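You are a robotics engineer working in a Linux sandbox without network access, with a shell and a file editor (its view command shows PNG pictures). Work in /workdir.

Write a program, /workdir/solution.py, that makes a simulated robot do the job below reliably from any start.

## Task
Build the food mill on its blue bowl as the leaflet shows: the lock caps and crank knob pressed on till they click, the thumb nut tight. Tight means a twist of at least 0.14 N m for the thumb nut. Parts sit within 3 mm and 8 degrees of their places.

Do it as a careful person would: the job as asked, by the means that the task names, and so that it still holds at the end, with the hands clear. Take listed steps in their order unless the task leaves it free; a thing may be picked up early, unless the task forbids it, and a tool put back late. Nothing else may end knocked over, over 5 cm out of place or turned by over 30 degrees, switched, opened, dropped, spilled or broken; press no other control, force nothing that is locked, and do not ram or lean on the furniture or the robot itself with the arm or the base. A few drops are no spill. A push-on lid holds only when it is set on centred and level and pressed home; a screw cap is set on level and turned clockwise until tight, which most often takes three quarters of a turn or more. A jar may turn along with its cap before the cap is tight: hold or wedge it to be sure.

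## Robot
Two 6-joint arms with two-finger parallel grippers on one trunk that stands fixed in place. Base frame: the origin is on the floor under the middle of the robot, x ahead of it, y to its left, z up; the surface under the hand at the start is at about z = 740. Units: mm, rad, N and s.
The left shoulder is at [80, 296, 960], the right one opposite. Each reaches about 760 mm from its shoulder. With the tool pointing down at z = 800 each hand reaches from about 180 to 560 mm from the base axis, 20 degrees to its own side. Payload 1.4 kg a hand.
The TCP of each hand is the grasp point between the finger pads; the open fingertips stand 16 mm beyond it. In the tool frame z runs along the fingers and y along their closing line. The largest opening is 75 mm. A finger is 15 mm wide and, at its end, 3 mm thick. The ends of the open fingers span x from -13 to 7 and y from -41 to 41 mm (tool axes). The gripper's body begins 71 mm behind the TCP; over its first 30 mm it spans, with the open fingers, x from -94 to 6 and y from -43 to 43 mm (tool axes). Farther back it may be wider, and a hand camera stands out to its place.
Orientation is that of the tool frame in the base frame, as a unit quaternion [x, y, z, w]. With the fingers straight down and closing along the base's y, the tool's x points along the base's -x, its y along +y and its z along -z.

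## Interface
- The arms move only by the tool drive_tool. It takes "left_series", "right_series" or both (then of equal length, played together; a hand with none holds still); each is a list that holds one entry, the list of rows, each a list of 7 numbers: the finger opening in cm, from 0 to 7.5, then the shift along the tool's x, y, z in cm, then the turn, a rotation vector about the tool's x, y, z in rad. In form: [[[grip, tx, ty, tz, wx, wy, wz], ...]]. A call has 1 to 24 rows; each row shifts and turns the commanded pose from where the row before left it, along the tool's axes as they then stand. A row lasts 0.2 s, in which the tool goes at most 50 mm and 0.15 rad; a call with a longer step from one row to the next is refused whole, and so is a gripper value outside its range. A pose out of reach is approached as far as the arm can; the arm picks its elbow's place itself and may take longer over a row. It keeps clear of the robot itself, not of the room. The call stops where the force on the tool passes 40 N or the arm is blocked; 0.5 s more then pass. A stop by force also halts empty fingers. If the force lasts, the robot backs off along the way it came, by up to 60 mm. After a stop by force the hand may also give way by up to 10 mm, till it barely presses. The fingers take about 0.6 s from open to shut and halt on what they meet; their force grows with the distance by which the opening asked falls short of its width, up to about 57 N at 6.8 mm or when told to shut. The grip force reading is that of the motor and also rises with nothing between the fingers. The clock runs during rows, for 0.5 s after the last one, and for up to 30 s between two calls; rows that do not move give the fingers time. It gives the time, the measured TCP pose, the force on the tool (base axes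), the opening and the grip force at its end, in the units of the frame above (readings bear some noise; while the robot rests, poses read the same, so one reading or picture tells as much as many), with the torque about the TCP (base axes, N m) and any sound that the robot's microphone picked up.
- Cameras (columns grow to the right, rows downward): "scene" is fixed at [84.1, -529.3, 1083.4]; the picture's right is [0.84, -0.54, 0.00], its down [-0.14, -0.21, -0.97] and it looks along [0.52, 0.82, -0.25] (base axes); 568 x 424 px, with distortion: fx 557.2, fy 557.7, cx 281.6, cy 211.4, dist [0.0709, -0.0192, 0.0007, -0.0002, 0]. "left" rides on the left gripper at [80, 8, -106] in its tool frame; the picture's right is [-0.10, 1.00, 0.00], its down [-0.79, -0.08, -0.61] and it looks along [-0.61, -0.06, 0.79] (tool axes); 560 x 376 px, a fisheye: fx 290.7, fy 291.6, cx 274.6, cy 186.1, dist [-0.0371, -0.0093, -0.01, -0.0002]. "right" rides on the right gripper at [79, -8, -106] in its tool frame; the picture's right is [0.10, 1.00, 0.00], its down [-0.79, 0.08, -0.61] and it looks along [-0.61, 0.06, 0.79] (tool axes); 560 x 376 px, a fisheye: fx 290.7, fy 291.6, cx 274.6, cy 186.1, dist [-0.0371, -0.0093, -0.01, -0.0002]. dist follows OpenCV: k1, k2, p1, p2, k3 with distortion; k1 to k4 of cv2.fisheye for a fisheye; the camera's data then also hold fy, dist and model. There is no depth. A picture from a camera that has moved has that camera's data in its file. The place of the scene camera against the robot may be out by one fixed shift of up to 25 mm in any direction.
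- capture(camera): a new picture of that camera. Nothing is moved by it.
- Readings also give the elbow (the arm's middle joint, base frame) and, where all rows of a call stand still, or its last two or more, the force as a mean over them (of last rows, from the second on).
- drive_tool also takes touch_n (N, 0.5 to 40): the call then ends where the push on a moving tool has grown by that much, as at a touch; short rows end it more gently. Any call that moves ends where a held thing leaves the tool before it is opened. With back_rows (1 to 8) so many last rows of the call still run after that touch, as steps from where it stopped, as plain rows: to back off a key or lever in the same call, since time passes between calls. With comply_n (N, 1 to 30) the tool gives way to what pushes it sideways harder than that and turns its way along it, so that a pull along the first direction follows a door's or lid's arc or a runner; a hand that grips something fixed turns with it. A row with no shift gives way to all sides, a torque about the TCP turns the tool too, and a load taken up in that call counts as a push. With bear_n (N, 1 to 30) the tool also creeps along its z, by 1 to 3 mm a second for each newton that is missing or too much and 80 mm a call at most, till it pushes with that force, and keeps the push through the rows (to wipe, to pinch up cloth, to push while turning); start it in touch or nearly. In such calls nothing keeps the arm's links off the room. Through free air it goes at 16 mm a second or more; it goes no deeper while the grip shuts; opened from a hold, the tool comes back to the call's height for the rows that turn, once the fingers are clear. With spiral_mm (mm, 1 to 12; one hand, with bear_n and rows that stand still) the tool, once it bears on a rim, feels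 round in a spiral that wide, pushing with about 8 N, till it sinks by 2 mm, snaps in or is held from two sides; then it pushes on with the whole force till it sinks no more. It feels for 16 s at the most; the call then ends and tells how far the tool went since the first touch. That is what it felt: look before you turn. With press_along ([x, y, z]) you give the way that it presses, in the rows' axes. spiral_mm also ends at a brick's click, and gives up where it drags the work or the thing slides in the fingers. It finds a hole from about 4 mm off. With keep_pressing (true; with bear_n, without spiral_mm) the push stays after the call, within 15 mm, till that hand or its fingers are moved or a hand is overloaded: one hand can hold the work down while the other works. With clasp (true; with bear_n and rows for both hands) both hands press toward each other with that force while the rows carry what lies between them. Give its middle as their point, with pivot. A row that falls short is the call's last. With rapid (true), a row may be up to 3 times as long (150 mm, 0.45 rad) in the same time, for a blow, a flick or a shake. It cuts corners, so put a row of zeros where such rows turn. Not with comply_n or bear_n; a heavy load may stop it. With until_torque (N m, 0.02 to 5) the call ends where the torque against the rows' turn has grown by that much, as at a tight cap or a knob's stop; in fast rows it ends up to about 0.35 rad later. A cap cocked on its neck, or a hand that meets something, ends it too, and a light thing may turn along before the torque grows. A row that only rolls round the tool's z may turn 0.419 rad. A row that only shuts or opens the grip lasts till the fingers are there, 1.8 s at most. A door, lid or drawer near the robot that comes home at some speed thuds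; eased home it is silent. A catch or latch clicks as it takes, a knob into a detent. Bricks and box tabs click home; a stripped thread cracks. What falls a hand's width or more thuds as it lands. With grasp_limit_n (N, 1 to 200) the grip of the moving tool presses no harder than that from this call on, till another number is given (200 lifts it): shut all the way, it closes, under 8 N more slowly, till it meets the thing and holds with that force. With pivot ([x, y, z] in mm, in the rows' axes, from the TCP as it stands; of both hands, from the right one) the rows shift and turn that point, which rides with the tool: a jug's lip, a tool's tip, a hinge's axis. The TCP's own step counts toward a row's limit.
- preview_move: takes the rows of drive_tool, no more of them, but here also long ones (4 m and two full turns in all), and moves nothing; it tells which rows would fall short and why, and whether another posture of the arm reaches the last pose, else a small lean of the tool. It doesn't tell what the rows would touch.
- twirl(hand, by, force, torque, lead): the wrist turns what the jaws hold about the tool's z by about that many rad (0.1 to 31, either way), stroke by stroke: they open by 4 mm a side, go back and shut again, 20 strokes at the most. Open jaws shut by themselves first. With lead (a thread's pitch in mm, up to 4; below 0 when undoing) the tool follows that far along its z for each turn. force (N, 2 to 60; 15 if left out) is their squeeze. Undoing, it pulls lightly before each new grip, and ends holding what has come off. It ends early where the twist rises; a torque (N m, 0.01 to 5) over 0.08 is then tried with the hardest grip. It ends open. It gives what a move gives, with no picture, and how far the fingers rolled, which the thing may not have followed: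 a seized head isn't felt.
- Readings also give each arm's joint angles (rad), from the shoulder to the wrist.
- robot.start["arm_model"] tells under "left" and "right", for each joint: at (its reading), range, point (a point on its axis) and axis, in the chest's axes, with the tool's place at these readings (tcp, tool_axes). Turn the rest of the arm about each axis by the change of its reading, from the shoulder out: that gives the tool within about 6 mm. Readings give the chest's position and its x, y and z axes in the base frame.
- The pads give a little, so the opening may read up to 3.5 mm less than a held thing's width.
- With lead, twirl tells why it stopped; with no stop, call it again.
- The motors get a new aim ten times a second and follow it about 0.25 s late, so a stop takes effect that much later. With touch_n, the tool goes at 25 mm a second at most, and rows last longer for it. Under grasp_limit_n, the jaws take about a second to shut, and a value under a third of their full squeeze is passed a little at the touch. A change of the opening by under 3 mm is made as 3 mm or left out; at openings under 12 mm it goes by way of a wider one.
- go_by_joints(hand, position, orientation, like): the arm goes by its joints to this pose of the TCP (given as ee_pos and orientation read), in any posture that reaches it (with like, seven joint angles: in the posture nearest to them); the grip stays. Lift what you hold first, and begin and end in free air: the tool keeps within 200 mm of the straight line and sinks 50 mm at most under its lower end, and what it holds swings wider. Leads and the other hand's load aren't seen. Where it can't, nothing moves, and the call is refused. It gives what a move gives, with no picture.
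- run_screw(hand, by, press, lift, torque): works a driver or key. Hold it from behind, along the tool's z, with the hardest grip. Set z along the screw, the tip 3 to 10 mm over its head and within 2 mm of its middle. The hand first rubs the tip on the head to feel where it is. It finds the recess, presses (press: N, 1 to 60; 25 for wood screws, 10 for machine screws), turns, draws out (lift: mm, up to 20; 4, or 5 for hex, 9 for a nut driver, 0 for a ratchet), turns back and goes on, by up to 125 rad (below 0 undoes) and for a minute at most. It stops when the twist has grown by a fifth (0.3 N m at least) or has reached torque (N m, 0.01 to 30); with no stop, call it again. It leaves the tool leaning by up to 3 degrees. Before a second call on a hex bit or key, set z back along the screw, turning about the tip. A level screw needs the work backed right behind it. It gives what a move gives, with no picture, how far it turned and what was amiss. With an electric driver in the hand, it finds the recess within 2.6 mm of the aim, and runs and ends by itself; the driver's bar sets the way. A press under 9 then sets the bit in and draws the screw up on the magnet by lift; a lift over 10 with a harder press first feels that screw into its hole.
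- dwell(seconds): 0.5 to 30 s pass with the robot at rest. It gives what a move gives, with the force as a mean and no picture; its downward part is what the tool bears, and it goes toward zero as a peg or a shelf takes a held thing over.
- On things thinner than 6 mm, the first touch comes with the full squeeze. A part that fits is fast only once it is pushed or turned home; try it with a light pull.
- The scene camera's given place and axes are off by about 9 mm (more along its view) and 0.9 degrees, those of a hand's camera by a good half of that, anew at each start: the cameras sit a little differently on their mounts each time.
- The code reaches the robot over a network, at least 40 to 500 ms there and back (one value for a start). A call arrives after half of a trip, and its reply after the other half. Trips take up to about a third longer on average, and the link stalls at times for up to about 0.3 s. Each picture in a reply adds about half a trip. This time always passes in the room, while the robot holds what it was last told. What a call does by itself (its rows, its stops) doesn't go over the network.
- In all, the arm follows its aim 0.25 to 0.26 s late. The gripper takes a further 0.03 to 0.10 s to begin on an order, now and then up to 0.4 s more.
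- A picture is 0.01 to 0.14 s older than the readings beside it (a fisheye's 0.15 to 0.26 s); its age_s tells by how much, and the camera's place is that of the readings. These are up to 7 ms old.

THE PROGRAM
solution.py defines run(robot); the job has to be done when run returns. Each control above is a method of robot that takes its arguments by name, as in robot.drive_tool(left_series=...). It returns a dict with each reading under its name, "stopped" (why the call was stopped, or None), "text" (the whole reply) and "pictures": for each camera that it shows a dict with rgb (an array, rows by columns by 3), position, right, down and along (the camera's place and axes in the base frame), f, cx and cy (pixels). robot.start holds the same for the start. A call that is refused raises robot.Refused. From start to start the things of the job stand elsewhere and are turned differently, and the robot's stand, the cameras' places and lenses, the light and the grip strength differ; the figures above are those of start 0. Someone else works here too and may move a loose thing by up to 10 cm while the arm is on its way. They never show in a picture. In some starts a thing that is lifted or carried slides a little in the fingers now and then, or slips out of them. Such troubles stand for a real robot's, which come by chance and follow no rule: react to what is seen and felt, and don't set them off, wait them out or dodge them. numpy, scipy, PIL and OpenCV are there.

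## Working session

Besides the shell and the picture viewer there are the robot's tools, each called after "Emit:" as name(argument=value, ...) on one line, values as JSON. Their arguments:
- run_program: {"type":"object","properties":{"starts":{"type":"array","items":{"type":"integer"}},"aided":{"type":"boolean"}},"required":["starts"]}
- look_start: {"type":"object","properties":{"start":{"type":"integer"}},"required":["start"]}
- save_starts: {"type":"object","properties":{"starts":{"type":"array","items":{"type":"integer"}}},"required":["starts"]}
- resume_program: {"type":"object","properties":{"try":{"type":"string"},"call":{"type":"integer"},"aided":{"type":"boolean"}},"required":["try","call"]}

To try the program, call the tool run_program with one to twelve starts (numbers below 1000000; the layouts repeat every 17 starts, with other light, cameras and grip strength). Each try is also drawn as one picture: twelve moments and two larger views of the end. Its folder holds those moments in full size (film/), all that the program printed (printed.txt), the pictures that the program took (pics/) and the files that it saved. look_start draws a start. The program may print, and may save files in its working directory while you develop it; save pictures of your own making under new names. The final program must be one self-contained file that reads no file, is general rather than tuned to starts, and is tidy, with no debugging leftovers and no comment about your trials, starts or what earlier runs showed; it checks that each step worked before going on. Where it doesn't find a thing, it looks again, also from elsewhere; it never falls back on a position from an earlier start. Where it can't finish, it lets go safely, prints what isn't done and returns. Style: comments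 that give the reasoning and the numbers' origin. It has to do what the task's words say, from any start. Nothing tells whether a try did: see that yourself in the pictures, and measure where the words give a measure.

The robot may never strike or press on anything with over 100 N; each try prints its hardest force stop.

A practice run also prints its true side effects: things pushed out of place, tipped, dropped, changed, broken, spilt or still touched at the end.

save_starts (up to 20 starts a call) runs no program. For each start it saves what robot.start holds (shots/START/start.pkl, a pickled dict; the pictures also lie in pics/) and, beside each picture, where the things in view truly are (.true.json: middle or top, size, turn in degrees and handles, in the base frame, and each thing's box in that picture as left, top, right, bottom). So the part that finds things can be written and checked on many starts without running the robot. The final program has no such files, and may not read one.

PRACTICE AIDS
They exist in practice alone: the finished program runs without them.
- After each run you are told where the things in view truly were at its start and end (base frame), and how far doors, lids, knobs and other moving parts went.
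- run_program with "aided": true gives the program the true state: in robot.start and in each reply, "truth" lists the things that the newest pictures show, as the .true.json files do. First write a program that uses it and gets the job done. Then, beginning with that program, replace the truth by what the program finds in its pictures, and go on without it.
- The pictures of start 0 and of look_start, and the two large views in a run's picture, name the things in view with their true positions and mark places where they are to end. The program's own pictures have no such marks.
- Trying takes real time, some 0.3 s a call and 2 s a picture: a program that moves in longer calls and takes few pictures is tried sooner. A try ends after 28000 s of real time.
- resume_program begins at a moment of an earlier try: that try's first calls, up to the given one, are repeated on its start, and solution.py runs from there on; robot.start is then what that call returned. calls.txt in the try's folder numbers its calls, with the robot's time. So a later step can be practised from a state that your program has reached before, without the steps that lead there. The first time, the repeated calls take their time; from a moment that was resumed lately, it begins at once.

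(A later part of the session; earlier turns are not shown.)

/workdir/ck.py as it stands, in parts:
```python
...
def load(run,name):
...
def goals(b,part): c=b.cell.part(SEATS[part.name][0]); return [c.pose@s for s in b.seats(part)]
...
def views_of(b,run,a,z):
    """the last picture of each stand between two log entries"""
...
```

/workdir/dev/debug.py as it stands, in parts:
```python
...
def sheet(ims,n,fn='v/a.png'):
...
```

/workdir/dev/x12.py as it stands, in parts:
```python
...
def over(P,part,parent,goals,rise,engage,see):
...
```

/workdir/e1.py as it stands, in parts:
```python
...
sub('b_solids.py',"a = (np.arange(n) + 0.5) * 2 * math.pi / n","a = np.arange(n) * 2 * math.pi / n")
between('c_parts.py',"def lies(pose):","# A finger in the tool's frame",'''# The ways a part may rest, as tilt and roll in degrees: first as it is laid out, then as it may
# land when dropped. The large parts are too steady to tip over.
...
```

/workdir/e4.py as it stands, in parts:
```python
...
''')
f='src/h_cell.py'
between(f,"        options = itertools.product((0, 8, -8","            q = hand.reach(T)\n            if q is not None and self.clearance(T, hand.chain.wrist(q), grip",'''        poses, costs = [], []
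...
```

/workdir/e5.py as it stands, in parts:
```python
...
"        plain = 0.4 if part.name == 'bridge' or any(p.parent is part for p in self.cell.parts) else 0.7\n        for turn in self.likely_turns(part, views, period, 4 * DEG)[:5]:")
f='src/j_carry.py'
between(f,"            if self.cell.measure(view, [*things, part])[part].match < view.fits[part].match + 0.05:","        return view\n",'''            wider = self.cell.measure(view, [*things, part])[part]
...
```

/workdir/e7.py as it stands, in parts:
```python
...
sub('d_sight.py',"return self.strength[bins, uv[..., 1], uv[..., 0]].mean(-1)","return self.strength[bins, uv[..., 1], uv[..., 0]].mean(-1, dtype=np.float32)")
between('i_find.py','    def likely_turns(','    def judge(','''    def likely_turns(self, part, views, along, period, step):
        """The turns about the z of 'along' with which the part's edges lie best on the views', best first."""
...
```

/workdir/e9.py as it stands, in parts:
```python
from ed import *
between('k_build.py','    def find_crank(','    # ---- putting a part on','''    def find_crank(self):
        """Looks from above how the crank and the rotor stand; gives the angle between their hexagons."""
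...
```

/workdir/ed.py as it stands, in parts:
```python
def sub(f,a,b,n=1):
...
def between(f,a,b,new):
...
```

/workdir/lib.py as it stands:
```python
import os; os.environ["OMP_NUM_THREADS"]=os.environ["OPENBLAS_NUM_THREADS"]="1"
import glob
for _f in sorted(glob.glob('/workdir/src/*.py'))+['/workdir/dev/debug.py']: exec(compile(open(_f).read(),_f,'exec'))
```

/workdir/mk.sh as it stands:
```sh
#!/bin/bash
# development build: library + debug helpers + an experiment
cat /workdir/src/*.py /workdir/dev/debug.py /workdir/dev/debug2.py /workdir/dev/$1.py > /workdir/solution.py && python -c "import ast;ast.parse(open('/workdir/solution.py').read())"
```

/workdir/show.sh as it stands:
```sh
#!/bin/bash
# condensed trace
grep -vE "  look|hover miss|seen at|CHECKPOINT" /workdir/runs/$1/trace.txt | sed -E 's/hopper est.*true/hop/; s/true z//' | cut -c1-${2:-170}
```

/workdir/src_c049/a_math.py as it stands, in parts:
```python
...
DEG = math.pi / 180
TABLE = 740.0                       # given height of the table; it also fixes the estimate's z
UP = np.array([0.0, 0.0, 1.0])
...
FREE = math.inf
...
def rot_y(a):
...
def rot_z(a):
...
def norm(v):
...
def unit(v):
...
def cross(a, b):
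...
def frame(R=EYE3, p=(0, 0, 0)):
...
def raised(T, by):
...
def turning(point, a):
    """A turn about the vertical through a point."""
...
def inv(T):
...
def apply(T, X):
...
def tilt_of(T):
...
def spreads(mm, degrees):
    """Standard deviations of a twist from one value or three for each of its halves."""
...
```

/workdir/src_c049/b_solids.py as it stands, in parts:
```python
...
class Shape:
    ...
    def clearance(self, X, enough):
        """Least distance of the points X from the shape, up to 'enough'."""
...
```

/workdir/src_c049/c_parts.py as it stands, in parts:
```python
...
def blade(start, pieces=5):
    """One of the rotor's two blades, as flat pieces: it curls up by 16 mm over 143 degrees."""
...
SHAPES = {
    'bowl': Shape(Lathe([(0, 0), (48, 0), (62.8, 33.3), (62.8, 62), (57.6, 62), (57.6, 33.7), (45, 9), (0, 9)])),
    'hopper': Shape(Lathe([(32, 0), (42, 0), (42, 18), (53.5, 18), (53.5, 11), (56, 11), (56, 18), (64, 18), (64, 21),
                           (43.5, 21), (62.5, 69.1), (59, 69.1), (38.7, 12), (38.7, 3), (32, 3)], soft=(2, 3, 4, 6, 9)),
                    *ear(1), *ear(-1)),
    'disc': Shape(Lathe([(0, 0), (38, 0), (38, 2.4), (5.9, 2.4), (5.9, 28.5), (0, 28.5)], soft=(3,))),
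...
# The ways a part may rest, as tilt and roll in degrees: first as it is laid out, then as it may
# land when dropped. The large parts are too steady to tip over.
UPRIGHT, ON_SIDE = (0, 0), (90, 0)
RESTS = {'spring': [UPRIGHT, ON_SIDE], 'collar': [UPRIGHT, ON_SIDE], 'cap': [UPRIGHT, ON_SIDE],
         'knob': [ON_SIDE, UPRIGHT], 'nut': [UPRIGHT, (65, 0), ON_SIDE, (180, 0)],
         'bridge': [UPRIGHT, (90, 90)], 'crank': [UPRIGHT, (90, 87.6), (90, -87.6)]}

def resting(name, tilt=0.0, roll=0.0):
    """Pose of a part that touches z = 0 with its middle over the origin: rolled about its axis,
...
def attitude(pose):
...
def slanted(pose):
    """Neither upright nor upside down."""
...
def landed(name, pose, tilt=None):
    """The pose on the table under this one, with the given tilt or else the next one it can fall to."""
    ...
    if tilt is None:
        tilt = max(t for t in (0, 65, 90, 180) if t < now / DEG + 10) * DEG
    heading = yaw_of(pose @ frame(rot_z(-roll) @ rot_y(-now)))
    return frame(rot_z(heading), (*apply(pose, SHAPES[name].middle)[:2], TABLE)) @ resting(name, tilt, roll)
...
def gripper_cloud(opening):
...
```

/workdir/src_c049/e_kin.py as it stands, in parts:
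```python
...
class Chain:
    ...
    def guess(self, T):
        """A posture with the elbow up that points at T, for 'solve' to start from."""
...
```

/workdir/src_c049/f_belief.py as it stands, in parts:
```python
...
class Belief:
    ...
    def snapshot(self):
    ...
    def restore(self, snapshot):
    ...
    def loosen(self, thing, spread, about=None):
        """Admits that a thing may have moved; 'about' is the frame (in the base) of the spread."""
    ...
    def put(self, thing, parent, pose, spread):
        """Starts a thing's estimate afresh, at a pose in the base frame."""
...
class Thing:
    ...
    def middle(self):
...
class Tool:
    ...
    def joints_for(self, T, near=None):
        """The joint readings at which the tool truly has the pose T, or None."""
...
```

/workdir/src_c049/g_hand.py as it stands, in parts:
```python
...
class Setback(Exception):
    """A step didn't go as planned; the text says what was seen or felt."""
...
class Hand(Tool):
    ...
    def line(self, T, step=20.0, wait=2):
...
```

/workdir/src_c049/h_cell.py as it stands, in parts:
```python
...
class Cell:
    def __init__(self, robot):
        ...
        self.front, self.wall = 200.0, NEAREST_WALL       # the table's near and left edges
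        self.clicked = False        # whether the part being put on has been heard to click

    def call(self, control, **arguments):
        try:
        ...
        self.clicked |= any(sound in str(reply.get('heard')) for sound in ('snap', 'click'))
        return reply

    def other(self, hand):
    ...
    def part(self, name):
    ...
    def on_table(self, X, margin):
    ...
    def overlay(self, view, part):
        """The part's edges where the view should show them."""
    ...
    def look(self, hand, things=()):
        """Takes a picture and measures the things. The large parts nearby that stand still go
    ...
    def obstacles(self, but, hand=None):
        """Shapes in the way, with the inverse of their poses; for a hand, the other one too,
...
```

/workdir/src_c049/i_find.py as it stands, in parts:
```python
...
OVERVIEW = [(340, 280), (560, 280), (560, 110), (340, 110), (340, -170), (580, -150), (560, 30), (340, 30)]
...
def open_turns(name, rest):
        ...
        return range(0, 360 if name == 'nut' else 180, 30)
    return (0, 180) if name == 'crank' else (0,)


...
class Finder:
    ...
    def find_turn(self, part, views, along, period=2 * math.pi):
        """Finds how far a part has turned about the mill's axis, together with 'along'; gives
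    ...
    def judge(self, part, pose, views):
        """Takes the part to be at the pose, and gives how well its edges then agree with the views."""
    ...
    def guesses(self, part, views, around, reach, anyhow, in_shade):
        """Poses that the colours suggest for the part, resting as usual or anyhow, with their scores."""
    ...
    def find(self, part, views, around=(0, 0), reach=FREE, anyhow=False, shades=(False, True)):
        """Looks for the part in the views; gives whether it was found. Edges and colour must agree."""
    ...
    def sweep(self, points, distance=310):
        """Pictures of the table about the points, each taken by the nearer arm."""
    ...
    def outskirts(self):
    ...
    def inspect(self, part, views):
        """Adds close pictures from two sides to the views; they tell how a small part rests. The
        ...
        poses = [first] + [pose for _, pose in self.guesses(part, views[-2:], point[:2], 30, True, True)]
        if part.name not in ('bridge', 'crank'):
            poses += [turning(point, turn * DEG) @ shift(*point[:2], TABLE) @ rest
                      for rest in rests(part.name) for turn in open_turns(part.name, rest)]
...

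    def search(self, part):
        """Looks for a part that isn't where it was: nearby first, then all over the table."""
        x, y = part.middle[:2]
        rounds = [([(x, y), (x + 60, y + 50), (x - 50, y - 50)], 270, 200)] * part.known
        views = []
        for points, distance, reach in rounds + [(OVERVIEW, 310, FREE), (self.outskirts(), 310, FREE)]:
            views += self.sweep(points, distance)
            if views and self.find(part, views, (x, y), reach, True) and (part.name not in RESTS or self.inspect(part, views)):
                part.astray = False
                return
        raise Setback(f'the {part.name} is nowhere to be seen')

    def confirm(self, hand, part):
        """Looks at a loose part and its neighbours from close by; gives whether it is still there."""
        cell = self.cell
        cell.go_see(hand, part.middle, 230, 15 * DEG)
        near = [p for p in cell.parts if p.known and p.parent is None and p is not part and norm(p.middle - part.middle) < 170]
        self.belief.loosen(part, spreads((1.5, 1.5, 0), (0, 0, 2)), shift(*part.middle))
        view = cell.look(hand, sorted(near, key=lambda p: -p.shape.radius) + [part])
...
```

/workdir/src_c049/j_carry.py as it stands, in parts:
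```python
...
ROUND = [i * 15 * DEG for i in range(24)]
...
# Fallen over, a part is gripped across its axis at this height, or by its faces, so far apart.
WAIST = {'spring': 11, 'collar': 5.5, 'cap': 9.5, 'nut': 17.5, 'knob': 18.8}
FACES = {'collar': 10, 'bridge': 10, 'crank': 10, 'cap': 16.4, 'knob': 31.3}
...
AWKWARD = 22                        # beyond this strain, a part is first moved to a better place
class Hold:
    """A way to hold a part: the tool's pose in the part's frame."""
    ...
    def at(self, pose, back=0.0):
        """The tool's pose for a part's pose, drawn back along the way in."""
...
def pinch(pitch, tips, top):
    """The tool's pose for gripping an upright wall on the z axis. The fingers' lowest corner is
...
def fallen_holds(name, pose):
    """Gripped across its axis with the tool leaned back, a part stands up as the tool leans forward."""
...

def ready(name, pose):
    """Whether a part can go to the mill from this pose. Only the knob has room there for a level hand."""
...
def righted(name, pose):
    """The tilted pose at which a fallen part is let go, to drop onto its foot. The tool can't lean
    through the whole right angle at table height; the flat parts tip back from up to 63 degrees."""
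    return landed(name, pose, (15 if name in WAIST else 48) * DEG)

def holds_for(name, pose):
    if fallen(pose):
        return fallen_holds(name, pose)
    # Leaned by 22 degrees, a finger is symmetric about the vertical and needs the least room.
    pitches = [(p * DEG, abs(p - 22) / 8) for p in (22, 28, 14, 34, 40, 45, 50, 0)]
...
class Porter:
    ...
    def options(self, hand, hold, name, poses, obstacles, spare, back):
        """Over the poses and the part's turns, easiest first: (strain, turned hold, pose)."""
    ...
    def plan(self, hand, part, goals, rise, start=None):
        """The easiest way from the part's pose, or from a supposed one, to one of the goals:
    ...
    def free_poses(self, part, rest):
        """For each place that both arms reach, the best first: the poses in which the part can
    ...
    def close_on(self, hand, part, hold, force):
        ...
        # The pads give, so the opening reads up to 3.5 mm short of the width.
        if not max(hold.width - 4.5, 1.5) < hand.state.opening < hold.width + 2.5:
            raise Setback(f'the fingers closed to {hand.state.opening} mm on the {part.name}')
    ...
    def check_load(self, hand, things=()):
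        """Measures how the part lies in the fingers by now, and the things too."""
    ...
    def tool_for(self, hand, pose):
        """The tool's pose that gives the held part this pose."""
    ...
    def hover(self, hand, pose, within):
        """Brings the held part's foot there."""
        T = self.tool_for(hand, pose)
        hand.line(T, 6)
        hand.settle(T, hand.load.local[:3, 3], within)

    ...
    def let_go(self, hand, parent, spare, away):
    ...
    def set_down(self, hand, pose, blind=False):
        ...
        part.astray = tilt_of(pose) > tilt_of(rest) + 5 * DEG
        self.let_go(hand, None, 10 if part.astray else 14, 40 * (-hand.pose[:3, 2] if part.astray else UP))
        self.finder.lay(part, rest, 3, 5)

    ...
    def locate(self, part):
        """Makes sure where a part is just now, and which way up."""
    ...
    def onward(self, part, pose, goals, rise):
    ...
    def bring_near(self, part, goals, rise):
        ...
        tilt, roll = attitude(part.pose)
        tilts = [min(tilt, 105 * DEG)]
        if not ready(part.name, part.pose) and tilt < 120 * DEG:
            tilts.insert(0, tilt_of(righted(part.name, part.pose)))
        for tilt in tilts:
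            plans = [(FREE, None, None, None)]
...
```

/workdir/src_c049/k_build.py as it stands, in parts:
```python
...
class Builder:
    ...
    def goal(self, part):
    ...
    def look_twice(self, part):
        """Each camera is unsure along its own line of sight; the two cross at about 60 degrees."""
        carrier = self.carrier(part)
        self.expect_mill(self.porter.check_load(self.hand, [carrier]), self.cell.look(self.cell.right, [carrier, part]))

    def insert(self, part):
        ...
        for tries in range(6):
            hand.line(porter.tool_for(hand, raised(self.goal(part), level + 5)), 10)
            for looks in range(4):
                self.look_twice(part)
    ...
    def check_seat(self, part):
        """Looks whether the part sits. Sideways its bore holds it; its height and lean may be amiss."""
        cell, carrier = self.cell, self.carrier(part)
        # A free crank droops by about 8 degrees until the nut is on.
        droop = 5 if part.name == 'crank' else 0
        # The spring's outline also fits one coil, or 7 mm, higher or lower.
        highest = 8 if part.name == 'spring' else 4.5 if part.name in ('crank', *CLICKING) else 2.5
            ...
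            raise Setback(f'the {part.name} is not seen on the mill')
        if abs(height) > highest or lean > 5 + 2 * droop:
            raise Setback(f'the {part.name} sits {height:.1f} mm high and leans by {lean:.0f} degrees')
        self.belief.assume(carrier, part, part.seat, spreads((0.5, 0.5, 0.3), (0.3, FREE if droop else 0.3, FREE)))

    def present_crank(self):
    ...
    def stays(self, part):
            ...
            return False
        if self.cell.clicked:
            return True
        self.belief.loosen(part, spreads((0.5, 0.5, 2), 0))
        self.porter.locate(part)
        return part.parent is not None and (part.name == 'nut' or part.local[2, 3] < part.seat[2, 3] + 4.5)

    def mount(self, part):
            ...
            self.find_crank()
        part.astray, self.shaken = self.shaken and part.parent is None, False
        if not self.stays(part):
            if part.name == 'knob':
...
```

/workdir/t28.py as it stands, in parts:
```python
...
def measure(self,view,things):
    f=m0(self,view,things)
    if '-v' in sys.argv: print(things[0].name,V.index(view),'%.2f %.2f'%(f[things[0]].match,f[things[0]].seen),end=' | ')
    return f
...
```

```bash
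cd /workdir; cat > e10.py <<'E'
from ed import *
# fallen rotor
sub('c_parts.py',"""# land when dropped. The large parts are too steady to tip over.""","""# land when dropped. The rotor lies on its blades' rim and its tip; the other large parts stay upright.""")
sub('c_parts.py',"""         'bridge': [UPRIGHT, (90, 90)], 'crank': [UPRIGHT, (90, 87.6), (90, -87.6)]}""",
"""         'bridge': [UPRIGHT, (90, 90)], 'crank': [UPRIGHT, (90, 87.6), (90, -87.6)], 'rotor': [UPRIGHT, (110, 15)]}""")
sub('c_parts.py',"""        tilt = max(t for t in (0, 65, 90, 180) if t < now / DEG + 10) * DEG
""","""        tilt = max(t for t, _ in RESTS.get(name, []) + [UPRIGHT, (180, 0)] if t < now / DEG + 10) * DEG
""")
sub('j_carry.py',"""WAIST = {'spring': 11,""","""WAIST = {'rotor': 62, 'spring': 11,""")
sub('j_carry.py',"""    \"\"\"The tilted pose at which a fallen part is let go, to drop onto its foot. The tool can't lean
    through the whole right angle at table height; the flat parts tip back from up to 63 degrees.\"\"\"
    return landed(name, pose, (15 if name in WAIST else 48) * DEG)""",
"""    \"\"\"The tilted pose at which a fallen part is let go, to drop onto its foot. At table height the tool
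    leans through 75 degrees at most; the rotor tips back from up to 53, the flat parts from up to 63.\"\"\"
    return landed(name, pose, (38 if name == 'rotor' else 15 if name in WAIST else 48) * DEG)""")
sub('i_find.py',"""    return (0, 180) if name == 'crank' else (0,)
""","""    if slanted(rest) and name in ('crank', 'rotor'):
        return 0, 10, -10, 180, 190, 170
    return (0, 180) if name == 'crank' else (0,)
""")
sub('i_find.py',"""        if part.name not in ('bridge', 'crank'):
            poses +=""","""        if part.shape.radius < 30:
            poses +=""")
between('i_find.py',"    def search(self, part):","    def confirm(",'''    def search(self, part):
        """Looks for a part that isn't where it was: nearby first, then all over the table. If
        that fails, the last place stays the best guess."""
        known, parent, pose, (x, y, _) = part.known, part.parent, part.pose, part.middle
        rounds = [([(x, y), (x + 60, y + 50), (x - 50, y - 50)], 270, 200)] * known
        views, part.astray = [], False
        try:
            for points, distance, reach in rounds + [(OVERVIEW, 310, FREE), (self.outskirts(), 310, FREE)]:
                views += self.sweep(points, distance)
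                if views and self.find(part, views, (x, y), reach, True) and (part.name not in RESTS or self.inspect(part, views)):
                    return
            raise Setback(f'the {part.name} is nowhere to be seen')
        except Setback:
            self.belief.put(part, parent, pose, spreads(2, 3))
            part.known = known
            raise

''')
# thud
sub('h_cell.py',"""        self.clicked = False        # whether the part being put on has been heard to click
""","""        self.clicked = False        # whether the part being put on has been heard to click
        self.dropped = False        # or to land after a fall
""")
sub('h_cell.py',"""        return reply
""","""        self.dropped |= 'thud' in str(reply.get('heard'))
        return reply
""")
sub('k_build.py',"""        cell, carrier = self.cell, self.carrier(part)
        # A free crank""","""        cell, carrier = self.cell, self.carrier(part)
        if cell.dropped:
            raise Setback(f'the {part.name} was heard to fall')
        # A free crank""")
sub('k_build.py',"""        if abs(height) > highest or lean > 5 + 2 * droop:
""","""        if abs(height) > highest or lean > 5 + 2 * droop:
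            # Nothing can sit too low: then it is the bare seat that has passed for the part.
            part.astray = height < -highest
""")
sub('k_build.py',"""        if self.cell.clicked:
            return True
        self.belief.loosen(part, spreads((0.5, 0.5, 2), 0))
        self.porter.locate(part)
        return part.parent is not None and (part.name == 'nut' or part.local[2, 3] < part.seat[2, 3] + 4.5)
""","""        if part.astray or not self.cell.clicked:
            self.belief.loosen(part, spreads((0.5, 0.5, 2), 0))
            self.porter.locate(part)
        if part.parent is None:
            self.cell.clicked = False
            return False
        return self.cell.clicked or part.name == 'nut' or part.local[2, 3] < part.seat[2, 3] + 4.5
""")
sub('k_build.py',"""        part.astray, self.shaken = self.shaken and part.parent is None, False
""","""        part.astray |= self.shaken and (part.parent is None or self.cell.dropped)
        self.shaken = self.cell.dropped = False
""")
# approach
sub('k_build.py',"""        carrier = self.carrier(part)
        self.expect_mill(self.porter.check_load(self.hand, [carrier]), self.cell.look(self.cell.right, [carrier, part]))
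""","""        carrier, bridge = self.carrier(part), self.cell.part('bridge')
        view = self.porter.check_load(self.hand, [carrier])
        # A touch on a post turns the hopper, which only the bridge seen from above shows.
        if part.name == 'cap' and bridge in view.fits and not view.fits[bridge].good:
            self.finder.find_turn(bridge, [view], carrier, math.pi)
        self.expect_mill(view, self.cell.look(self.cell.right, [carrier, part]))
""")
E
python e10.py; grep -n "spread\b\|self.radius\|self.middle\|self.height" src/b_solids.py; python - <<'E'
from ck import *
for n,s in SHAPES.items(): print(n,round(s.radius,1),round(s.spread,1))
for roll in range(0,180,15):
    # tilt at which tip and blades touch together
    best=min((abs(apply(T,SHAPES['rotor'].points)[SHAPES['rotor'].points[:,2]>95,2].min()-apply(T,SHAPES['rotor'].points)[SHAPES['rotor'].points[:,2]<20,2].min()),t,apply(T,(0,0,27))[2]) for t in np.arange(100,120,.25) for T in [resting('rotor',t*DEG,roll*DEG)])
    print(roll,best[1],round(best[2],1))
E
./show.sh 048_start127 170 | sed -n '/== rotor/,$p' | head -20
```

```text
145:        self.middle, self.height = (low + high) / 2, high[2]
146:        self.radius = norm(self.points - self.middle).max()
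147:        self.spread = norm(self.points[:, :2] - self.middle[:2]).max()
157:        along = np.clip(((self.middle - X) * direction).sum(1), 0, length)
158:        near = np.flatnonzero(norm(X + along[:, None] * direction - self.middle) < self.radius + 2)
169:        X = X[norm(X - self.middle) < self.radius + enough]
bowl 70.0 62.8
hopper 89.7 86.0
disc 40.6 38.0
rotor 61.5 36.5
spring 12.5 7.6
collar 12.0 10.9
bridge 85.2 85.0
cap 11.6 8.2
crank 36.3 33.9
nut 17.2 13.4
knob 19.1 11.0
0 108.75 25.9
15 110.25 27.6
30 111.75 29.6
45 112.0 29.7
60 110.75 28.2
75 110.5 27.9
90 109.5 26.9
105 109.5 26.7
120 109.0 26.3
135 109.0 26.1
150 108.75 26.0
165 108.5 25.5
[196] == rotor
[200]  pick left pitch 34 rotor est [563.4 -36.1 789.6] y139 t0.4 z740.1 true [564 -33 790] y-40 t0 z740
[212]  picked left open 9.9 slid [-0.8 -0.   4.9  0.1  0.2  0. ]
[213]   !! ['stopped in row 6 (left hand): the held thing left the tool; the commanded pose is now the measured one']
[213] SETBACK the left arm was stopped: stopped in row 6 (left hand): the held thing left the tool; the commanded pose is now the measured one
[213] WITHDRAW left rotor False
[217] WITHDRAW right None False
[221] == rotor
[226]  mill hop [513 116 830] y176 t0 z784
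[226] SEARCH rotor
[234]  find False rotor est [567.1 -39.8 789.5] y140 t0.0 z740.0 true [573  15 758] y37 t109 z704
[253]  find False rotor est [567.1 -39.8 789.5] y140 t0.0 z740.0 true [573  15 758] y37 t109 z704
[269]  find False rotor est [567.1 -39.8 789.5] y140 t0.0 z740.0 true [573  15 758] y37 t109 z704
[269] SETBACK the rotor is nowhere to be seen
[269] WITHDRAW left None False
[273] WITHDRAW right None False
[277] == rotor
[282]  mill hop [513 116 830] y176 t0 z784
[282] SEARCH rotor
[300]  find False rotor est [567.1 -39.8 789.5] y140 t0.0 z740.0 true [573  15 758] y37 t109 z704
```

```bash
cd /workdir; cat > e10.py <<'E'
from ed import *
sub('c_parts.py',"(110, 15)]","(109, 150)]")
sub('j_carry.py','''        """Brings the held part's foot there."""
        T = self.tool_for(hand, pose)
        hand.line(T, 6)
''','''        """Brings the held part's foot there. From below it rises first: it may hang beside a post."""
        miss = (pose - hand.load.pose)[:3, 3]
        if miss[2] > 2 and norm(miss[:2]) > 3:
            hand.line(raised(hand.pose, miss[2] + 3), 4)
        T = self.tool_for(hand, pose)
        hand.line(T, 4)
''')
sub('k_build.py',"""            hand.line(porter.tool_for(hand, raised(self.goal(part), level + 5)), 10)
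""","""            # Far out, the arm overshoots such a move by up to 11 mm.
            hand.line(porter.tool_for(hand, raised(self.goal(part), level + 7)), 6)
""")
E
python e10.py; cat > t102.py <<'E'
from ck import *
import time
run='048_start127'; b=load(run,'3_221'); F=b.finder
p=b.cell.part('rotor'); p.known=False; ims=[]
for a,z in ((226,234),(234,253)):
  V=views_of(b,run,a,z); print(len(V)); t0=time.time()
  for sh in (False,True):
    for sc,pose in F.guesses(p,V,(567,-39),200 if a==226 else FREE,True,sh):
        keep=b.belief.snapshot(); m=F.judge(p,pose,V)
        if m>.5: print(sh,'%.2f %.2f'%(sc,m),apply(pose,p.shape.middle).round(0),np.round(np.degrees(attitude(p.pose))),p.middle.round(0),'%.0f'%(math.atan2(p.pose[1,2],p.pose[0,2])/DEG),'%.1f s'%(time.time()-t0))
        b.belief.restore(keep)
  if a==226:
    keep=b.belief.snapshot(); print(F.find(p,V,(567,-39),200,True))
    ims=[overlay(v,{p:b.cell.overlay(v,p)})[0:560,200:900] for v in V]; b.belief.restore(keep)
sheet(ims,2)
run='048_start120'; b=load(run,'9_745'); F=b.finder; p=b.cell.part('crank')
print(F.find(p,views_of(b,run,751,761),(379,393),200,True),p.middle)
E
timeout 400 python t102.py
```

```text
3
False 0.52 0.69 [578.  32. 759.] [ 109. -174.] [573.  11. 759.] 60 2.7 s
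True 0.37 0.69 [578.  32. 759.] [ 109. -174.] [573.  11. 759.] 60 14.7 s
True
8
False 0.46 0.80 [578.  25. 759.] [ 109. -168.] [573.  11. 759.] 61 3.6 s
False 0.46 0.75 [578.  25. 759.] [ 109. -168.] [571.  12. 759.] 62 3.9 s
False 0.46 0.80 [578.  25. 759.] [ 109. -168.] [573.  11. 759.] 61 4.3 s
False 0.47 0.50 [ 708. -380.  759.] [ 109. -144.] [ 711. -382.  759.] 168 6.1 s
True 0.47 0.50 [ 708. -380.  759.] [ 109. -144.] [ 711. -382.  759.] 168 15.5 s
True 0.44 0.80 [578.  25. 759.] [ 109. -168.] [573.  11. 759.] 61 16.3 s
True 0.44 0.75 [578.  25. 759.] [ 109. -168.] [571.  12. 759.] 62 16.7 s
True 0.44 0.80 [578.  25. 759.] [ 109. -168.] [573.  11. 759.] 61 17.1 s
True [402.3  452.59 749.92]
```

View /workdir/v/a.png

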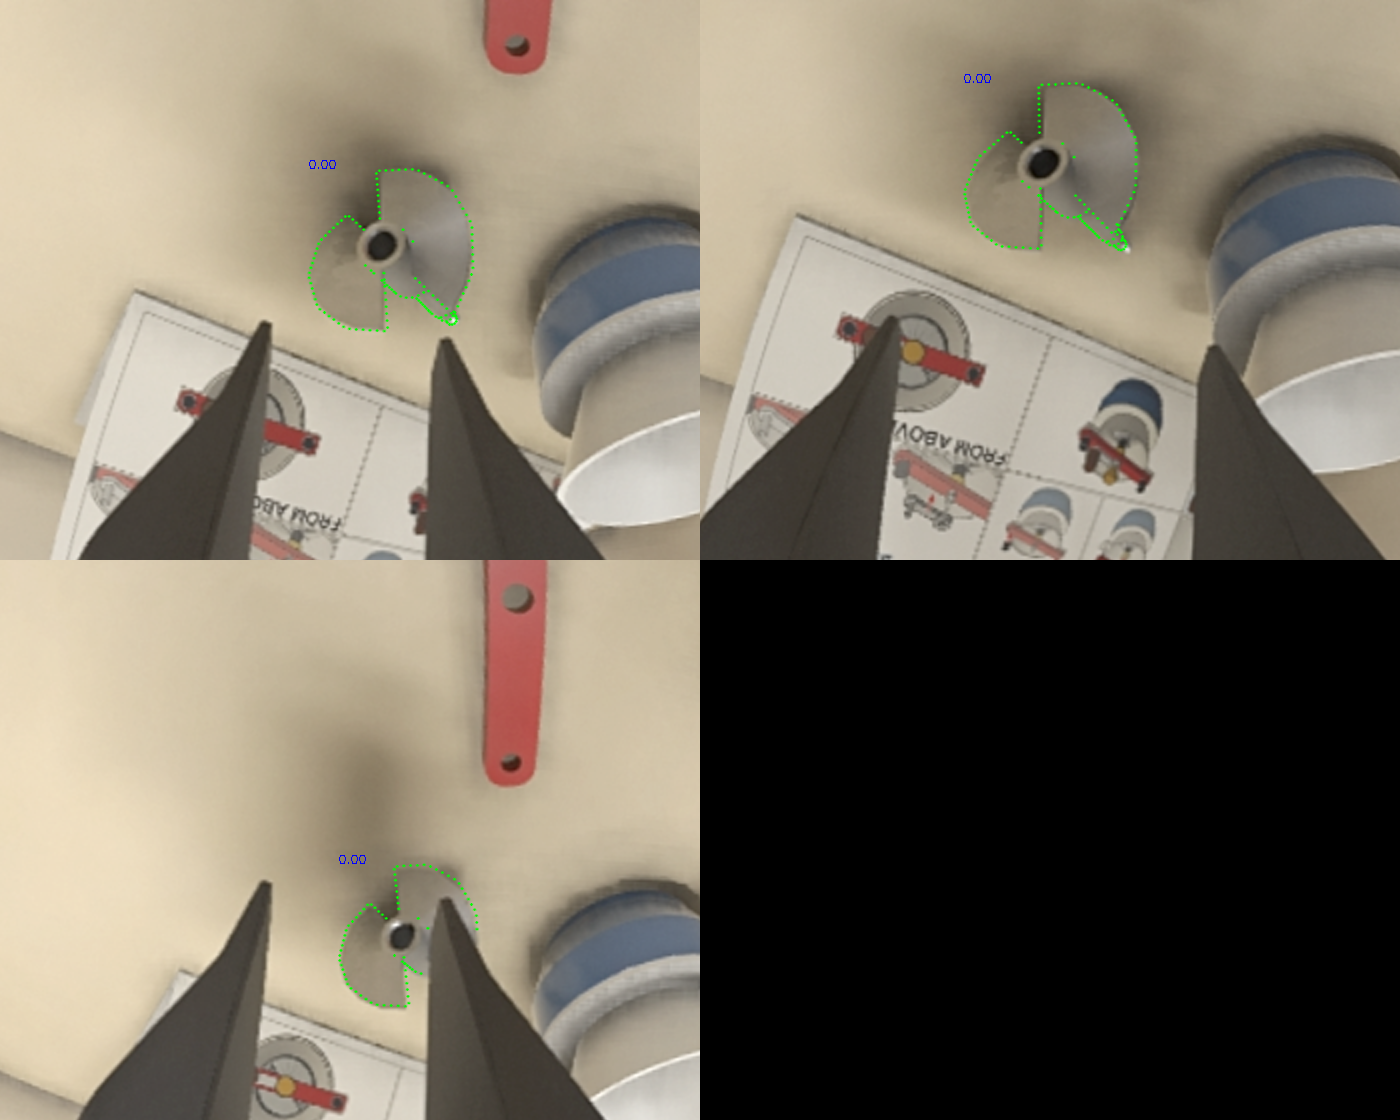

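```bash
cd /workdir; grep CHECKPOINT runs/048_start120/trace.txt | grep 9_745 | cut -c1-60; echo "048_start127/ck_3_221 048_start120/ck_9_745 048_start128/ck_7_511 048_start128/ck_7_598" > resume.txt; echo 1 > count.txt; ./mk.sh res
```

```text
[745] CHECKPOINT 9_745 call 1014 cpu 102 peak 232 MB clock [
```

Emit:
resume_program(try="048_start127", call=326, aided=true)

```text
start 127: the program ran to its end; ended at 695 s after 232 calls; force stops 0; side effects: none; picture: runs/049_start127/film.png
truly, at the start (base frame, mm): mill bowl middle [514.0, 116.0, 771.0], turned -92.0 degrees; mill hopper middle [561.0, 349.0, 786.0], turned -138.0 degrees; sieve disc middle [570.0, -169.0, 754.0], turned 142.0 degrees; mill rotor middle [564.0, -33.0, 790.0], turned -40.0 degrees; rotor spring middle [423.0, -223.0, 750.0], turned 115.0 degrees; spring collar middle [301.0, -192.0, 745.0], turned 59.0 degrees; mill bridge middle [399.0, -77.0, 745.0], turned 37.0 degrees; mill crank middle [345.0, 335.0, 753.0], turned -126.0 degrees; lock cap middle [474.0, 242.0, 748.0], turned -11.0 degrees; lock cap middle [305.0, 142.0, 748.0], turned -88.0 degrees; thumb nut middle [343.0, 16.0, 751.0], turned 59.0 degrees; crank knob middle [387.0, 216.0, 751.0], turned -70.0 degrees; red tin lid middle [324.0, -306.0, 746.0], turned -91.0 degrees; annatto tin middle [409.0, -307.0, 764.0], turned -91.0 degrees; orange tin lid middle [322.0, -386.0, 746.0], turned -91.0 degrees; thyme tin middle [407.0, -387.0, 764.0], turned -91.0 degrees
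truly, at the end (base frame, mm): mill bowl middle [514.0, 116.0, 771.0], turned -92.0 degrees; mill hopper middle [513.0, 116.0, 830.0], turned 176.0 degrees; sieve disc middle [512.0, 117.0, 801.0], turned -135.0 degrees; mill rotor middle [573.0, 15.0, 758.0], turned 37.0 degrees; rotor spring middle [423.0, -223.0, 750.0], turned 115.0 degrees; spring collar middle [301.0, -192.0, 745.0], turned 59.0 degrees; mill bridge middle [399.0, -77.0, 745.0], turned 37.0 degrees; mill crank middle [345.0, 335.0, 753.0], turned -126.0 degrees; lock cap middle [474.0, 242.0, 748.0], turned -11.0 degrees; lock cap middle [305.0, 142.0, 748.0], turned -88.0 degrees; thumb nut middle [343.0, 16.0, 751.0], turned 59.0 degrees; crank knob middle [387.0, 216.0, 751.0], turned -70.0 degrees; orange tin lid middle [322.0, -386.0, 746.0], turned -91.0 degrees; green tin lid middle [321.0, -466.0, 746.0], turned -91.0 degrees; thyme tin middle [407.0, -387.0, 764.0], turned -91.0 degrees; chili tin middle [406.0, -467.0, 764.0], turned -91.0 degrees
Setback: there is no way to hold the rotor.
Setback: there is no way to hold the rotor.
Setback: there is no way to hold the rotor.
FAILED rotor
```

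```bash
cd /workdir; ./show.sh 049_start127 150 | head -12; cat > t103.py <<'E'
from ck import *
import time
b=load('049_start127','end'); c=b.cell; P=b.porter; p=c.part('rotor'); print(p.middle,np.degrees(attitude(p.pose)))
others=c.obstacles(p)
for hand in c.hands:
    print(hand.side,[(i,round(o[0][0],1)) for i,h in enumerate(holds_for('rotor',p.pose)) for o in [P.options(hand,h,'rotor',[p.pose],others+[(p.shape,inv(p.pose))],20,45)] if o])
print([round(math.degrees(math.acos(-h.tool[2,2]))) for h in holds_for('rotor',p.pose)])
tilt,roll=attitude(p.pose); G=goals(b,p)
for t in (38,105):
  for poses in itertools.islice(P.free_poses(p,resting('rotor',t*DEG,roll)),3):
    print(t,poses[0][:3,3],np.array([P.onward(p,landed('rotor',q),G,85) for q in poses]),[P.plan(h,p,poses,35)[0] for h in c.hands])
E
timeout 400 python t103.py
```

```text
[0] == rotor
[6]  mill hop [513 116 830] y176 t0 z784
[6] SEARCH rotor
[13]  find True rotor est [572.4  12.2 758.8] y28 t108.8 z774.8 true [573  15 758] y37 t109 z704
[20] SETBACK there is no way to hold the rotor
[20] WITHDRAW left None False
[24] WITHDRAW right None False
[28] == rotor
[35]  mill hop [513 116 830] y176 t0 z784
[35] SEARCH rotor
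[42]  find False rotor est [572.5  12.6 758.7] y-136 t108.8 z774.7 true [573  15 758] y37 t109 z704
[65]  find True rotor est [572.7  10.5 758.8] y42 t109.0 z774.9 true [573  15 758] y37 t109 z704
[572.98  10.97 758.71] [108.87   0.14]
left []
right []
[79, 87, 95, 109, 121, 131, 144, 154, 139, 131, 123, 109, 97, 87, 74, 64]
38 [329.52 100.   762.46] [1.21 1.21 1.21 1.21 1.21 1.21 1.21 1.21 1.21 1.21 1.21 1.21] [inf, inf]
38 [549.52 -20.   762.46] [3.87 3.87 3.87 3.87 3.87 3.87 3.87 3.87 3.87 3.87 3.87 3.87] [inf, inf]
38 [529.52 -20.   762.46] [3.12 3.12 3.12 3.12 3.12 3.12 3.12 3.12 3.12 3.12 3.12 3.12] [inf, inf]
105 [318.59  76.09 775.29] [  inf 55.17 25.98 14.15 13.44 14.48 28.68 25.92 10.39  3.53] [inf, inf]
105 [532.19 -20.   775.29] [inf inf inf inf inf inf inf inf inf inf inf inf] [inf, inf]
105 [512.19 -20.   775.29] [inf inf inf inf inf inf inf inf inf inf inf inf] [inf, inf]
```

```bash
cd /workdir; cat > t103.py <<'E'
from ck import *
b=load('049_start127','end'); c=b.cell; P=b.porter; p=c.part('rotor')
others=c.obstacles(p)
for w in (62,70,45):
  WAIST['rotor']=w; print(w)
  for h in holds_for('rotor',p.pose):
    T=h.at(p.pose); row=[]
    for hand in c.hands:
        q=hand.reach(T); row.append(q is not None)
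    g=lambda ob:round(min(c.clearance(h.at(p.pose,k),[],h.width+20,ob,enough=30,passing=False) for k in (0,12,30)),1)
    print('  ',round(math.degrees(math.acos(-h.tool[2,2]))),row,'own',g([(p.shape,inv(p.pose))]),'others',g(others),'sunk %.1f'%(TABLE-apply(T,gripper_cloud(11))[:,2].min()))
E
timeout 400 python t103.py
```

```text
62
   79 [False, False] own 10.0 others -20.2 sunk -6.7
   87 [False, False] own 10.0 others -24.9 sunk -6.7
   95 [False, False] own 10.0 others -30.2 sunk -6.7
   109 [False, False] own 10.0 others -8.1 sunk -6.7
   121 [False, False] own 10.0 others -2.4 sunk -6.7
   131 [False, False] own 8.1 others -0.3 sunk -6.7
   144 [False, False] own 1.5 others 3.1 sunk -6.7
   154 [False, True] own -0.8 others 9.8 sunk -6.7
   139 [False, False] own -0.7 others 22.2 sunk -6.7
   131 [False, False] own -0.5 others 15.2 sunk -6.7
   123 [False, False] own -0.4 others 7.4 sunk -6.7
   109 [False, False] own -0.5 others -9.7 sunk -6.7
   97 [False, False] own 3.7 others -7.1 sunk -6.7
   87 [False, False] own 6.9 others 0.1 sunk -6.7
   74 [False, False] own 10.0 others -0.1 sunk -6.7
   64 [False, False] own 10.0 others -17.8 sunk -6.7
70
   79 [False, False] own 10.0 others -17.2 sunk -4.1
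   87 [False, False] own 10.0 others -21.9 sunk -4.1
   95 [False, False] own 10.0 others -27.2 sunk -4.1
   109 [False, False] own 10.0 others -15.0 sunk -4.1
   121 [False, False] own 10.0 others -1.3 sunk -4.1
   131 [False, False] own 10.0 others -1.5 sunk -4.1
   144 [False, False] own 5.0 others 1.7 sunk -4.1
   154 [False, True] own 1.2 others 5.9 sunk -4.1
   139 [False, False] own -7.9 others 19.5 sunk -4.1
   131 [False, False] own -12.3 others 11.0 sunk -4.1
   123 [False, False] own -12.0 others 4.7 sunk -4.1
   109 [False, False] own 0.2 others -9.0 sunk -4.1
   97 [False, False] own 6.7 others -4.1 sunk -4.1
   87 [False, False] own 10.0 others -0.6 sunk -4.1
   74 [False, False] own 10.0 others -6.7 sunk -4.1
   64 [False, False] own 10.0 others -24.7 sunk -4.1
45
   79 [False, False] own 5.3 others -26.7 sunk -12.2
   87 [False, False] own 5.3 others -29.4 sunk -12.2
   95 [False, False] own 5.3 others -17.3 sunk -12.2
   109 [False, False] own 5.2 others -0.1 sunk -12.2
   121 [False, False] own 4.3 others -1.3 sunk -12.2
   131 [False, False] own 1.6 others 0.3 sunk -12.2
   144 [False, True] own -0.3 others 9.8 sunk -12.2
   154 [False, True] own 0.0 others 20.2 sunk -12.2
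   139 [False, False] own -0.5 others 25.7 sunk -12.2
   131 [False, False] own -1.0 others 30.0 sunk -12.2
   123 [False, False] own -0.4 others 12.9 sunk -12.2
   109 [False, False] own -0.3 others -4.2 sunk -12.2
   97 [False, False] own -0.5 others -9.8 sunk -12.2
   87 [False, False] own 1.5 others -6.3 sunk -12.2
   74 [False, False] own 4.2 others 1.4 sunk -12.2
   64 [False, False] own 5.5 others -3.1 sunk -12.2
```

```bash
cd /workdir; cat > t103.py <<'E'
from ck import *
b=load('049_start127','end'); c=b.cell; P=b.porter; p=c.part('rotor'); rng=np.random.default_rng(0)
others=c.obstacles(p)
def blade_holds(pose):
    rest=resting('rotor',*attitude(pose)); out=[]
    start=max((0,math.pi),key=lambda a:(rest[:3,:3]@rot_z(a+.45))[2,0])
    up=unit(rest[2,:3]*(1,1,0))
    for a in (90,-90):
      for pitch in (0,22,35,45):
        R=rot_z(math.atan2(up[1],up[0]))@rot_y(math.pi/2)@rot_z(math.pi)@rot_z(a*DEG)
        T=frame(R,rot_z(start+.45)@(27,0,1))
        out.append(Hold(T@pinch(pitch*DEG,-7,10),2,3,up-rest[2,:3]))
    return out
res=[]
for i in range(120):
    pose=frame(rot_z(rng.uniform(0,6.28)),(rng.uniform(300,640),rng.uniform(-200,420),TABLE))@resting('rotor',109*DEG,0)
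    X=apply(pose,p.shape.cloud)
    if min(s.clearance(apply(i,X),50) for s,i in others)<3 or not c.on_table(X,0).all(): continue
    r=[]
    for w in (62,76,None):
        if w: WAIST['rotor']=w
        H=holds_for('rotor',pose) if w else blade_holds(pose)
        r.append(any(P.options(hand,h,'rotor',[pose],others+[(p.shape,inv(pose))],20,45) for h in H for hand in c.hands))
    res.append(r)
res=np.array(res); print(len(res),res.mean(0),res[:,:2].any(1).mean(),res[:,[0,2]].any(1).mean(),res.any(1).mean())
E
timeout 550 python t103.py
```

```text
73 [0.56 0.66 0.75] 0.6712328767123288 0.863013698630137 0.9041095890410958
```

```bash
cd /workdir; cat > e10.py <<'E'
from ed import *
sub('j_carry.py',"WAIST = {'rotor': 62,","WAIST = {'rotor': 72,")
sub('j_carry.py','''def ready(name, pose):''','''def blade_holds(pose):
    """Where a fallen rotor's shaft is out of reach, it is first moved by the flat of its upper blade."""
    vertical = pose[2, :3]
    up = unit(vertical * (1, 1, 0))
    point = np.array([25, 12, 0]) * np.sign(up @ (25, 12, 0)) + 0.5 * UP
    return [Hold(frame(np.column_stack([cross(across, up), across, up]), point) @ pinch(pitch * DEG, -6, 10), 2, AWKWARD,
                 up / (up @ vertical) - vertical)
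            for across in (UP, -UP) for pitch in (22, 0, 35, 45)]


def ready(name, pose):''')
sub('j_carry.py',"""        return fallen_holds(name, pose)
""","""        return fallen_holds(name, pose) + (blade_holds(pose) if name == 'rotor' else [])
""")
sub('j_carry.py',"max(hold.width - 4.5, 1.5) <","max(hold.width - 4.5, 0.3 * hold.width) <")
sub('j_carry.py',"""        self.let_go(hand, None, 10 if part.astray else 14, 40 * (-hand.pose[:3, 2] if part.astray else UP))
""","""        out = -hand.pose[:3, 2] if part.astray else UP + pose[:3, :3] @ hand.hold.slant
        self.let_go(hand, None, 10 if part.astray else 14, 40 * out)
""")
sub('j_carry.py',"""        tilts = [min(tilt, 105 * DEG)]
        if not ready(part.name, part.pose) and tilt < 120 * DEG:
            tilts.insert(0, tilt_of(righted(part.name, part.pose)))
""","""        if tilt > 120 * DEG:
            tilts = [105 * DEG]
        else:
            tilts = [tilt] if ready(part.name, part.pose) else [tilt_of(righted(part.name, part.pose)), tilt]
""")
E
python e10.py; cat > t103.py <<'E'
from ck import *
b=load('049_start127','end'); c=b.cell; P=b.porter; p=c.part('rotor'); print(p.middle,np.degrees(attitude(p.pose)))
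others=c.obstacles(p)
for hand in c.hands:
    print(hand.side,[(i,round(o[0][0],1)) for i,h in enumerate(holds_for('rotor',p.pose)) for o in [P.options(hand,h,'rotor',[p.pose],others+[(p.shape,inv(p.pose))],20,45)] if o])
tilt,roll=attitude(p.pose); G=goals(b,p)
for t in (38,109):
  for poses in itertools.islice(P.free_poses(p,resting('rotor',t*DEG,roll)),12):
    on=np.array([P.onward(p,landed('rotor',q),G,85) for q in poses]); poses=[q for q,o in zip(poses,on) if o<19]
    print(t,on,[P.plan(h,p,poses,35)[0] for h in c.hands if poses])
E
timeout 400 python t103.py
```

```text
[572.98  10.97 758.71] [108.87   0.14]
left []
right [(7, np.float64(5.8))]
38 [1.21 1.21 1.21 1.21 1.21 1.21 1.21 1.21 1.21 1.21 1.21 1.21] [inf, inf]
38 [3.87 3.87 3.87 3.87 3.87 3.87 3.87 3.87 3.87 3.87 3.87 3.87] [inf, inf]
38 [3.12 3.12 3.12 3.12 3.12 3.12 3.12 3.12 3.12 3.12 3.12 3.12] [inf, inf]
38 [3.43 3.43 3.43 3.43 3.43 3.43 3.43 3.43 3.43 3.43 3.43 3.43] [inf, inf]
38 [4.05 4.05 4.05 4.05 4.05 4.05 4.05 4.05 4.05 4.05 4.05 4.05] [inf, inf]
38 [3.46 3.46 3.46 3.46 3.46 3.46 3.46 3.46 3.46 3.46 3.46 3.46] [inf, inf]
38 [3.73 3.73 3.73 3.73 3.73 3.73 3.73 3.73 3.73 3.73 3.73 3.73] [inf, inf]
38 [1.26 1.26 1.26 1.26 1.26 1.26 1.26 1.26 1.26 1.26 1.26] [inf, inf]
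38 [3.44 3.44 3.44 3.44 3.44 3.44 3.44 3.44 3.44 3.44 3.44 3.44] [inf, inf]
38 [3.42 3.42 3.42 3.42 3.42 3.42 3.42 3.42 3.42 3.42 3.42 3.42] [inf, inf]
38 [4.16 4.16 4.16 4.16 4.16 4.16 4.16 4.16 4.16 4.16 4.16 4.16] [inf, inf]
38 [3.43 3.43 3.43 3.43 3.43 3.43 3.43 3.43 3.43 3.43 3.43 3.43] [inf, inf]
109 [24.95 24.59 25.05 14.59 13.85 14.92 24.7  24.42 10.83  3.53] [inf, inf]
109 [  inf   inf 27.51 25.53   inf   inf   inf   inf   inf 57.77   inf   inf] []
109 [  inf   inf 24.75 25.02 38.22   inf   inf 57.44   inf 58.5    inf   inf] []
109 [  inf 24.78 24.79 28.35   inf   inf   inf 28.25 28.33   inf   inf   inf] []
109 [  inf   inf 27.81 28.22   inf   inf   inf   inf   inf   inf   inf   inf] []
109 [  inf   inf 24.77 26.43   inf   inf   inf   inf 40.2    inf   inf   inf] []
109 [  inf   inf 24.76 25.4    inf   inf   inf   inf   inf   inf   inf   inf] []
109 [30.35 13.78 14.84 24.69 24.54 13.2   3.57 46.89] [inf, inf]
109 [  inf 24.56 24.56 29.47   inf   inf 32.07 26.36 26.56   inf   inf   inf] []
109 [  inf   inf 24.79 27.82   inf   inf   inf 29.53 29.53   inf   inf   inf] []
109 [  inf   inf 24.74 25.42   inf   inf   inf   inf   inf   inf   inf   inf] []
109 [  inf 24.79 24.79 29.29   inf   inf 33.94 25.64 25.8    inf   inf   inf] []
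```

```bash
cd /workdir; cat > t103.py <<'E'
from ck import *
b=load('049_start127','end'); c=b.cell; P=b.porter; p=c.part('rotor')
others=c.obstacles(p)
for h in blade_holds(p.pose):
    T=h.at(p.pose); row=[]
    for hand in c.hands:
        q=hand.joints_for(T); row.append((hand.reach(T) is not None,None if q is None else np.degrees(q).round(0)))
    g=lambda ob:round(min(c.clearance(h.at(p.pose,k),[],h.width+20,ob,enough=30,passing=False) for k in (0,12,30)),1)
    print('  ',T[:3,2],T[:3,3],row[0],'own',g([(p.shape,inv(p.pose))]),'others',g(others))
E
timeout 400 python t103.py
```

```text
   [ 0.19 -0.44 -0.88] [562.57 -22.78 808.85] (False, None) own 9.7 others -6.9
   [-0.15 -0.28 -0.95] [564.86 -24.48 807.65] (False, None) own 8.7 others 27.3
   [ 0.38 -0.51 -0.78] [561.33 -22.27 808.44] (True, array([27., 59., 62., 21., 73., 14.])) own 10.0 others -13.4
   [ 0.51 -0.54 -0.67] [560.49 -22.15 807.56] (True, array([28., 53., 80., -0., 76., 17.])) own 10.0 others -10.5
   [-0.47 -0.09 -0.88] [571.77 -27.73 808.85] (False, None) own 9.8 others 20.3
   [-0.15 -0.28 -0.95] [569.09 -26.75 807.65] (False, None) own 9.6 others -0.7
   [-0.63  0.04 -0.78] [572.87 -28.49 808.44] (False, None) own 9.9 others 30
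   [-0.73  0.13 -0.67] [573.43 -29.13 807.56] (False, None) own 10.0 others -2.3
```

```bash
cd /workdir; cat > e10.py <<'E'
from ed import *
between('j_carry.py',"    def onward(","    def bring_near",'''    def onward(self, part, pose, goals, rise):
        """How awkward the next move would be with the part at that pose: to the goals, or onto its foot."""
        if ready(part.name, pose):
            return self.plan(self.cell.left, part, goals, rise, pose)[0]
        goals = [turning(apply(pose, part.shape.middle), a) @ righted(part.name, pose) for a in ROUND[::2]]
        return min(self.plan(hand, part, goals, 35, pose)[0] for hand in self.cell.hands)

''')
E
python e10.py; cat > t103.py <<'E'
from ck import *
import time
b=load('049_start127','end'); c=b.cell; P=b.porter; p=c.part('rotor'); print(p.middle,np.degrees(attitude(p.pose)))
tilt,roll=attitude(p.pose); G=goals(b,p); t0=time.time()
for t in (109,):
  for poses in itertools.islice(P.free_poses(p,resting('rotor',t*DEG,roll)),12):
    on=np.array([P.onward(p,landed('rotor',q),G,85) for q in poses]); m=apply(poses[0],p.shape.middle); poses=[q for q,o in zip(poses,on) if o<19]
    print(m,on.round(0),[P.plan(h,p,poses,35)[0] for h in c.hands if poses],'%.0f'%(time.time()-t0))
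E
timeout 400 python t103.py
```

```text
[572.98  10.97 758.71] [108.87   0.14]
[360.   100.   758.86] [25. 25. 25. 15. 14. 15. 25. 24. 11.  4.] [inf, inf] 6
[580.   -20.   758.86] [inf inf 28. 25. 25. 25. 38. inf inf 27. 25. 25.] [] 8
[560.   -20.   758.86] [inf inf 25. 25. 25. 25. 37. 57. 51. 26. 25. 25.] [] 11
[ 500.   -120.    758.86] [40. 25. 25. 19. 24. 25. 40. 28. 28. 25. 25. 25.] [] 16
[580.   -40.   758.86] [inf inf 28. 25. 25. 25. 38. inf inf 25. 25. 25.] [] 18
[ 540.   -100.    758.86] [inf inf 25. 25. 24. 25. 40. 48. 34. 25. 25. 25.] [] 22
[560.   -80.   758.86] [inf inf 25. 25. 25. 25. 39. 54. 34. 25. 25. 25.] [] 25
[360.    80.   758.86] [30. 14. 15. 25. 25. 13.  4. 39.] [inf, inf] 30
[ 480.   -140.    758.86] [41. 25.  6. 18. 25. 26. 31. 26. 27. 25. 23. 11.] [inf, np.float64(19.265531952919943)] 35
[ 520.   -120.    758.86] [inf inf 25. 25. 24. 26. 40. 30. 30. 25. 24. 25.] [] 39
[580.   -60.   758.86] [inf inf 25. 25. 25. 25. 39. inf 38. 25. 25. 25.] [] 42
[ 500.   -140.    758.86] [42. 25. 25. 24. 25. 26. 34. 26. 26. 25. 24. 25.] [] 47
```

```bash
cd /workdir; ./mk.sh res
```

```text
(no output)
```

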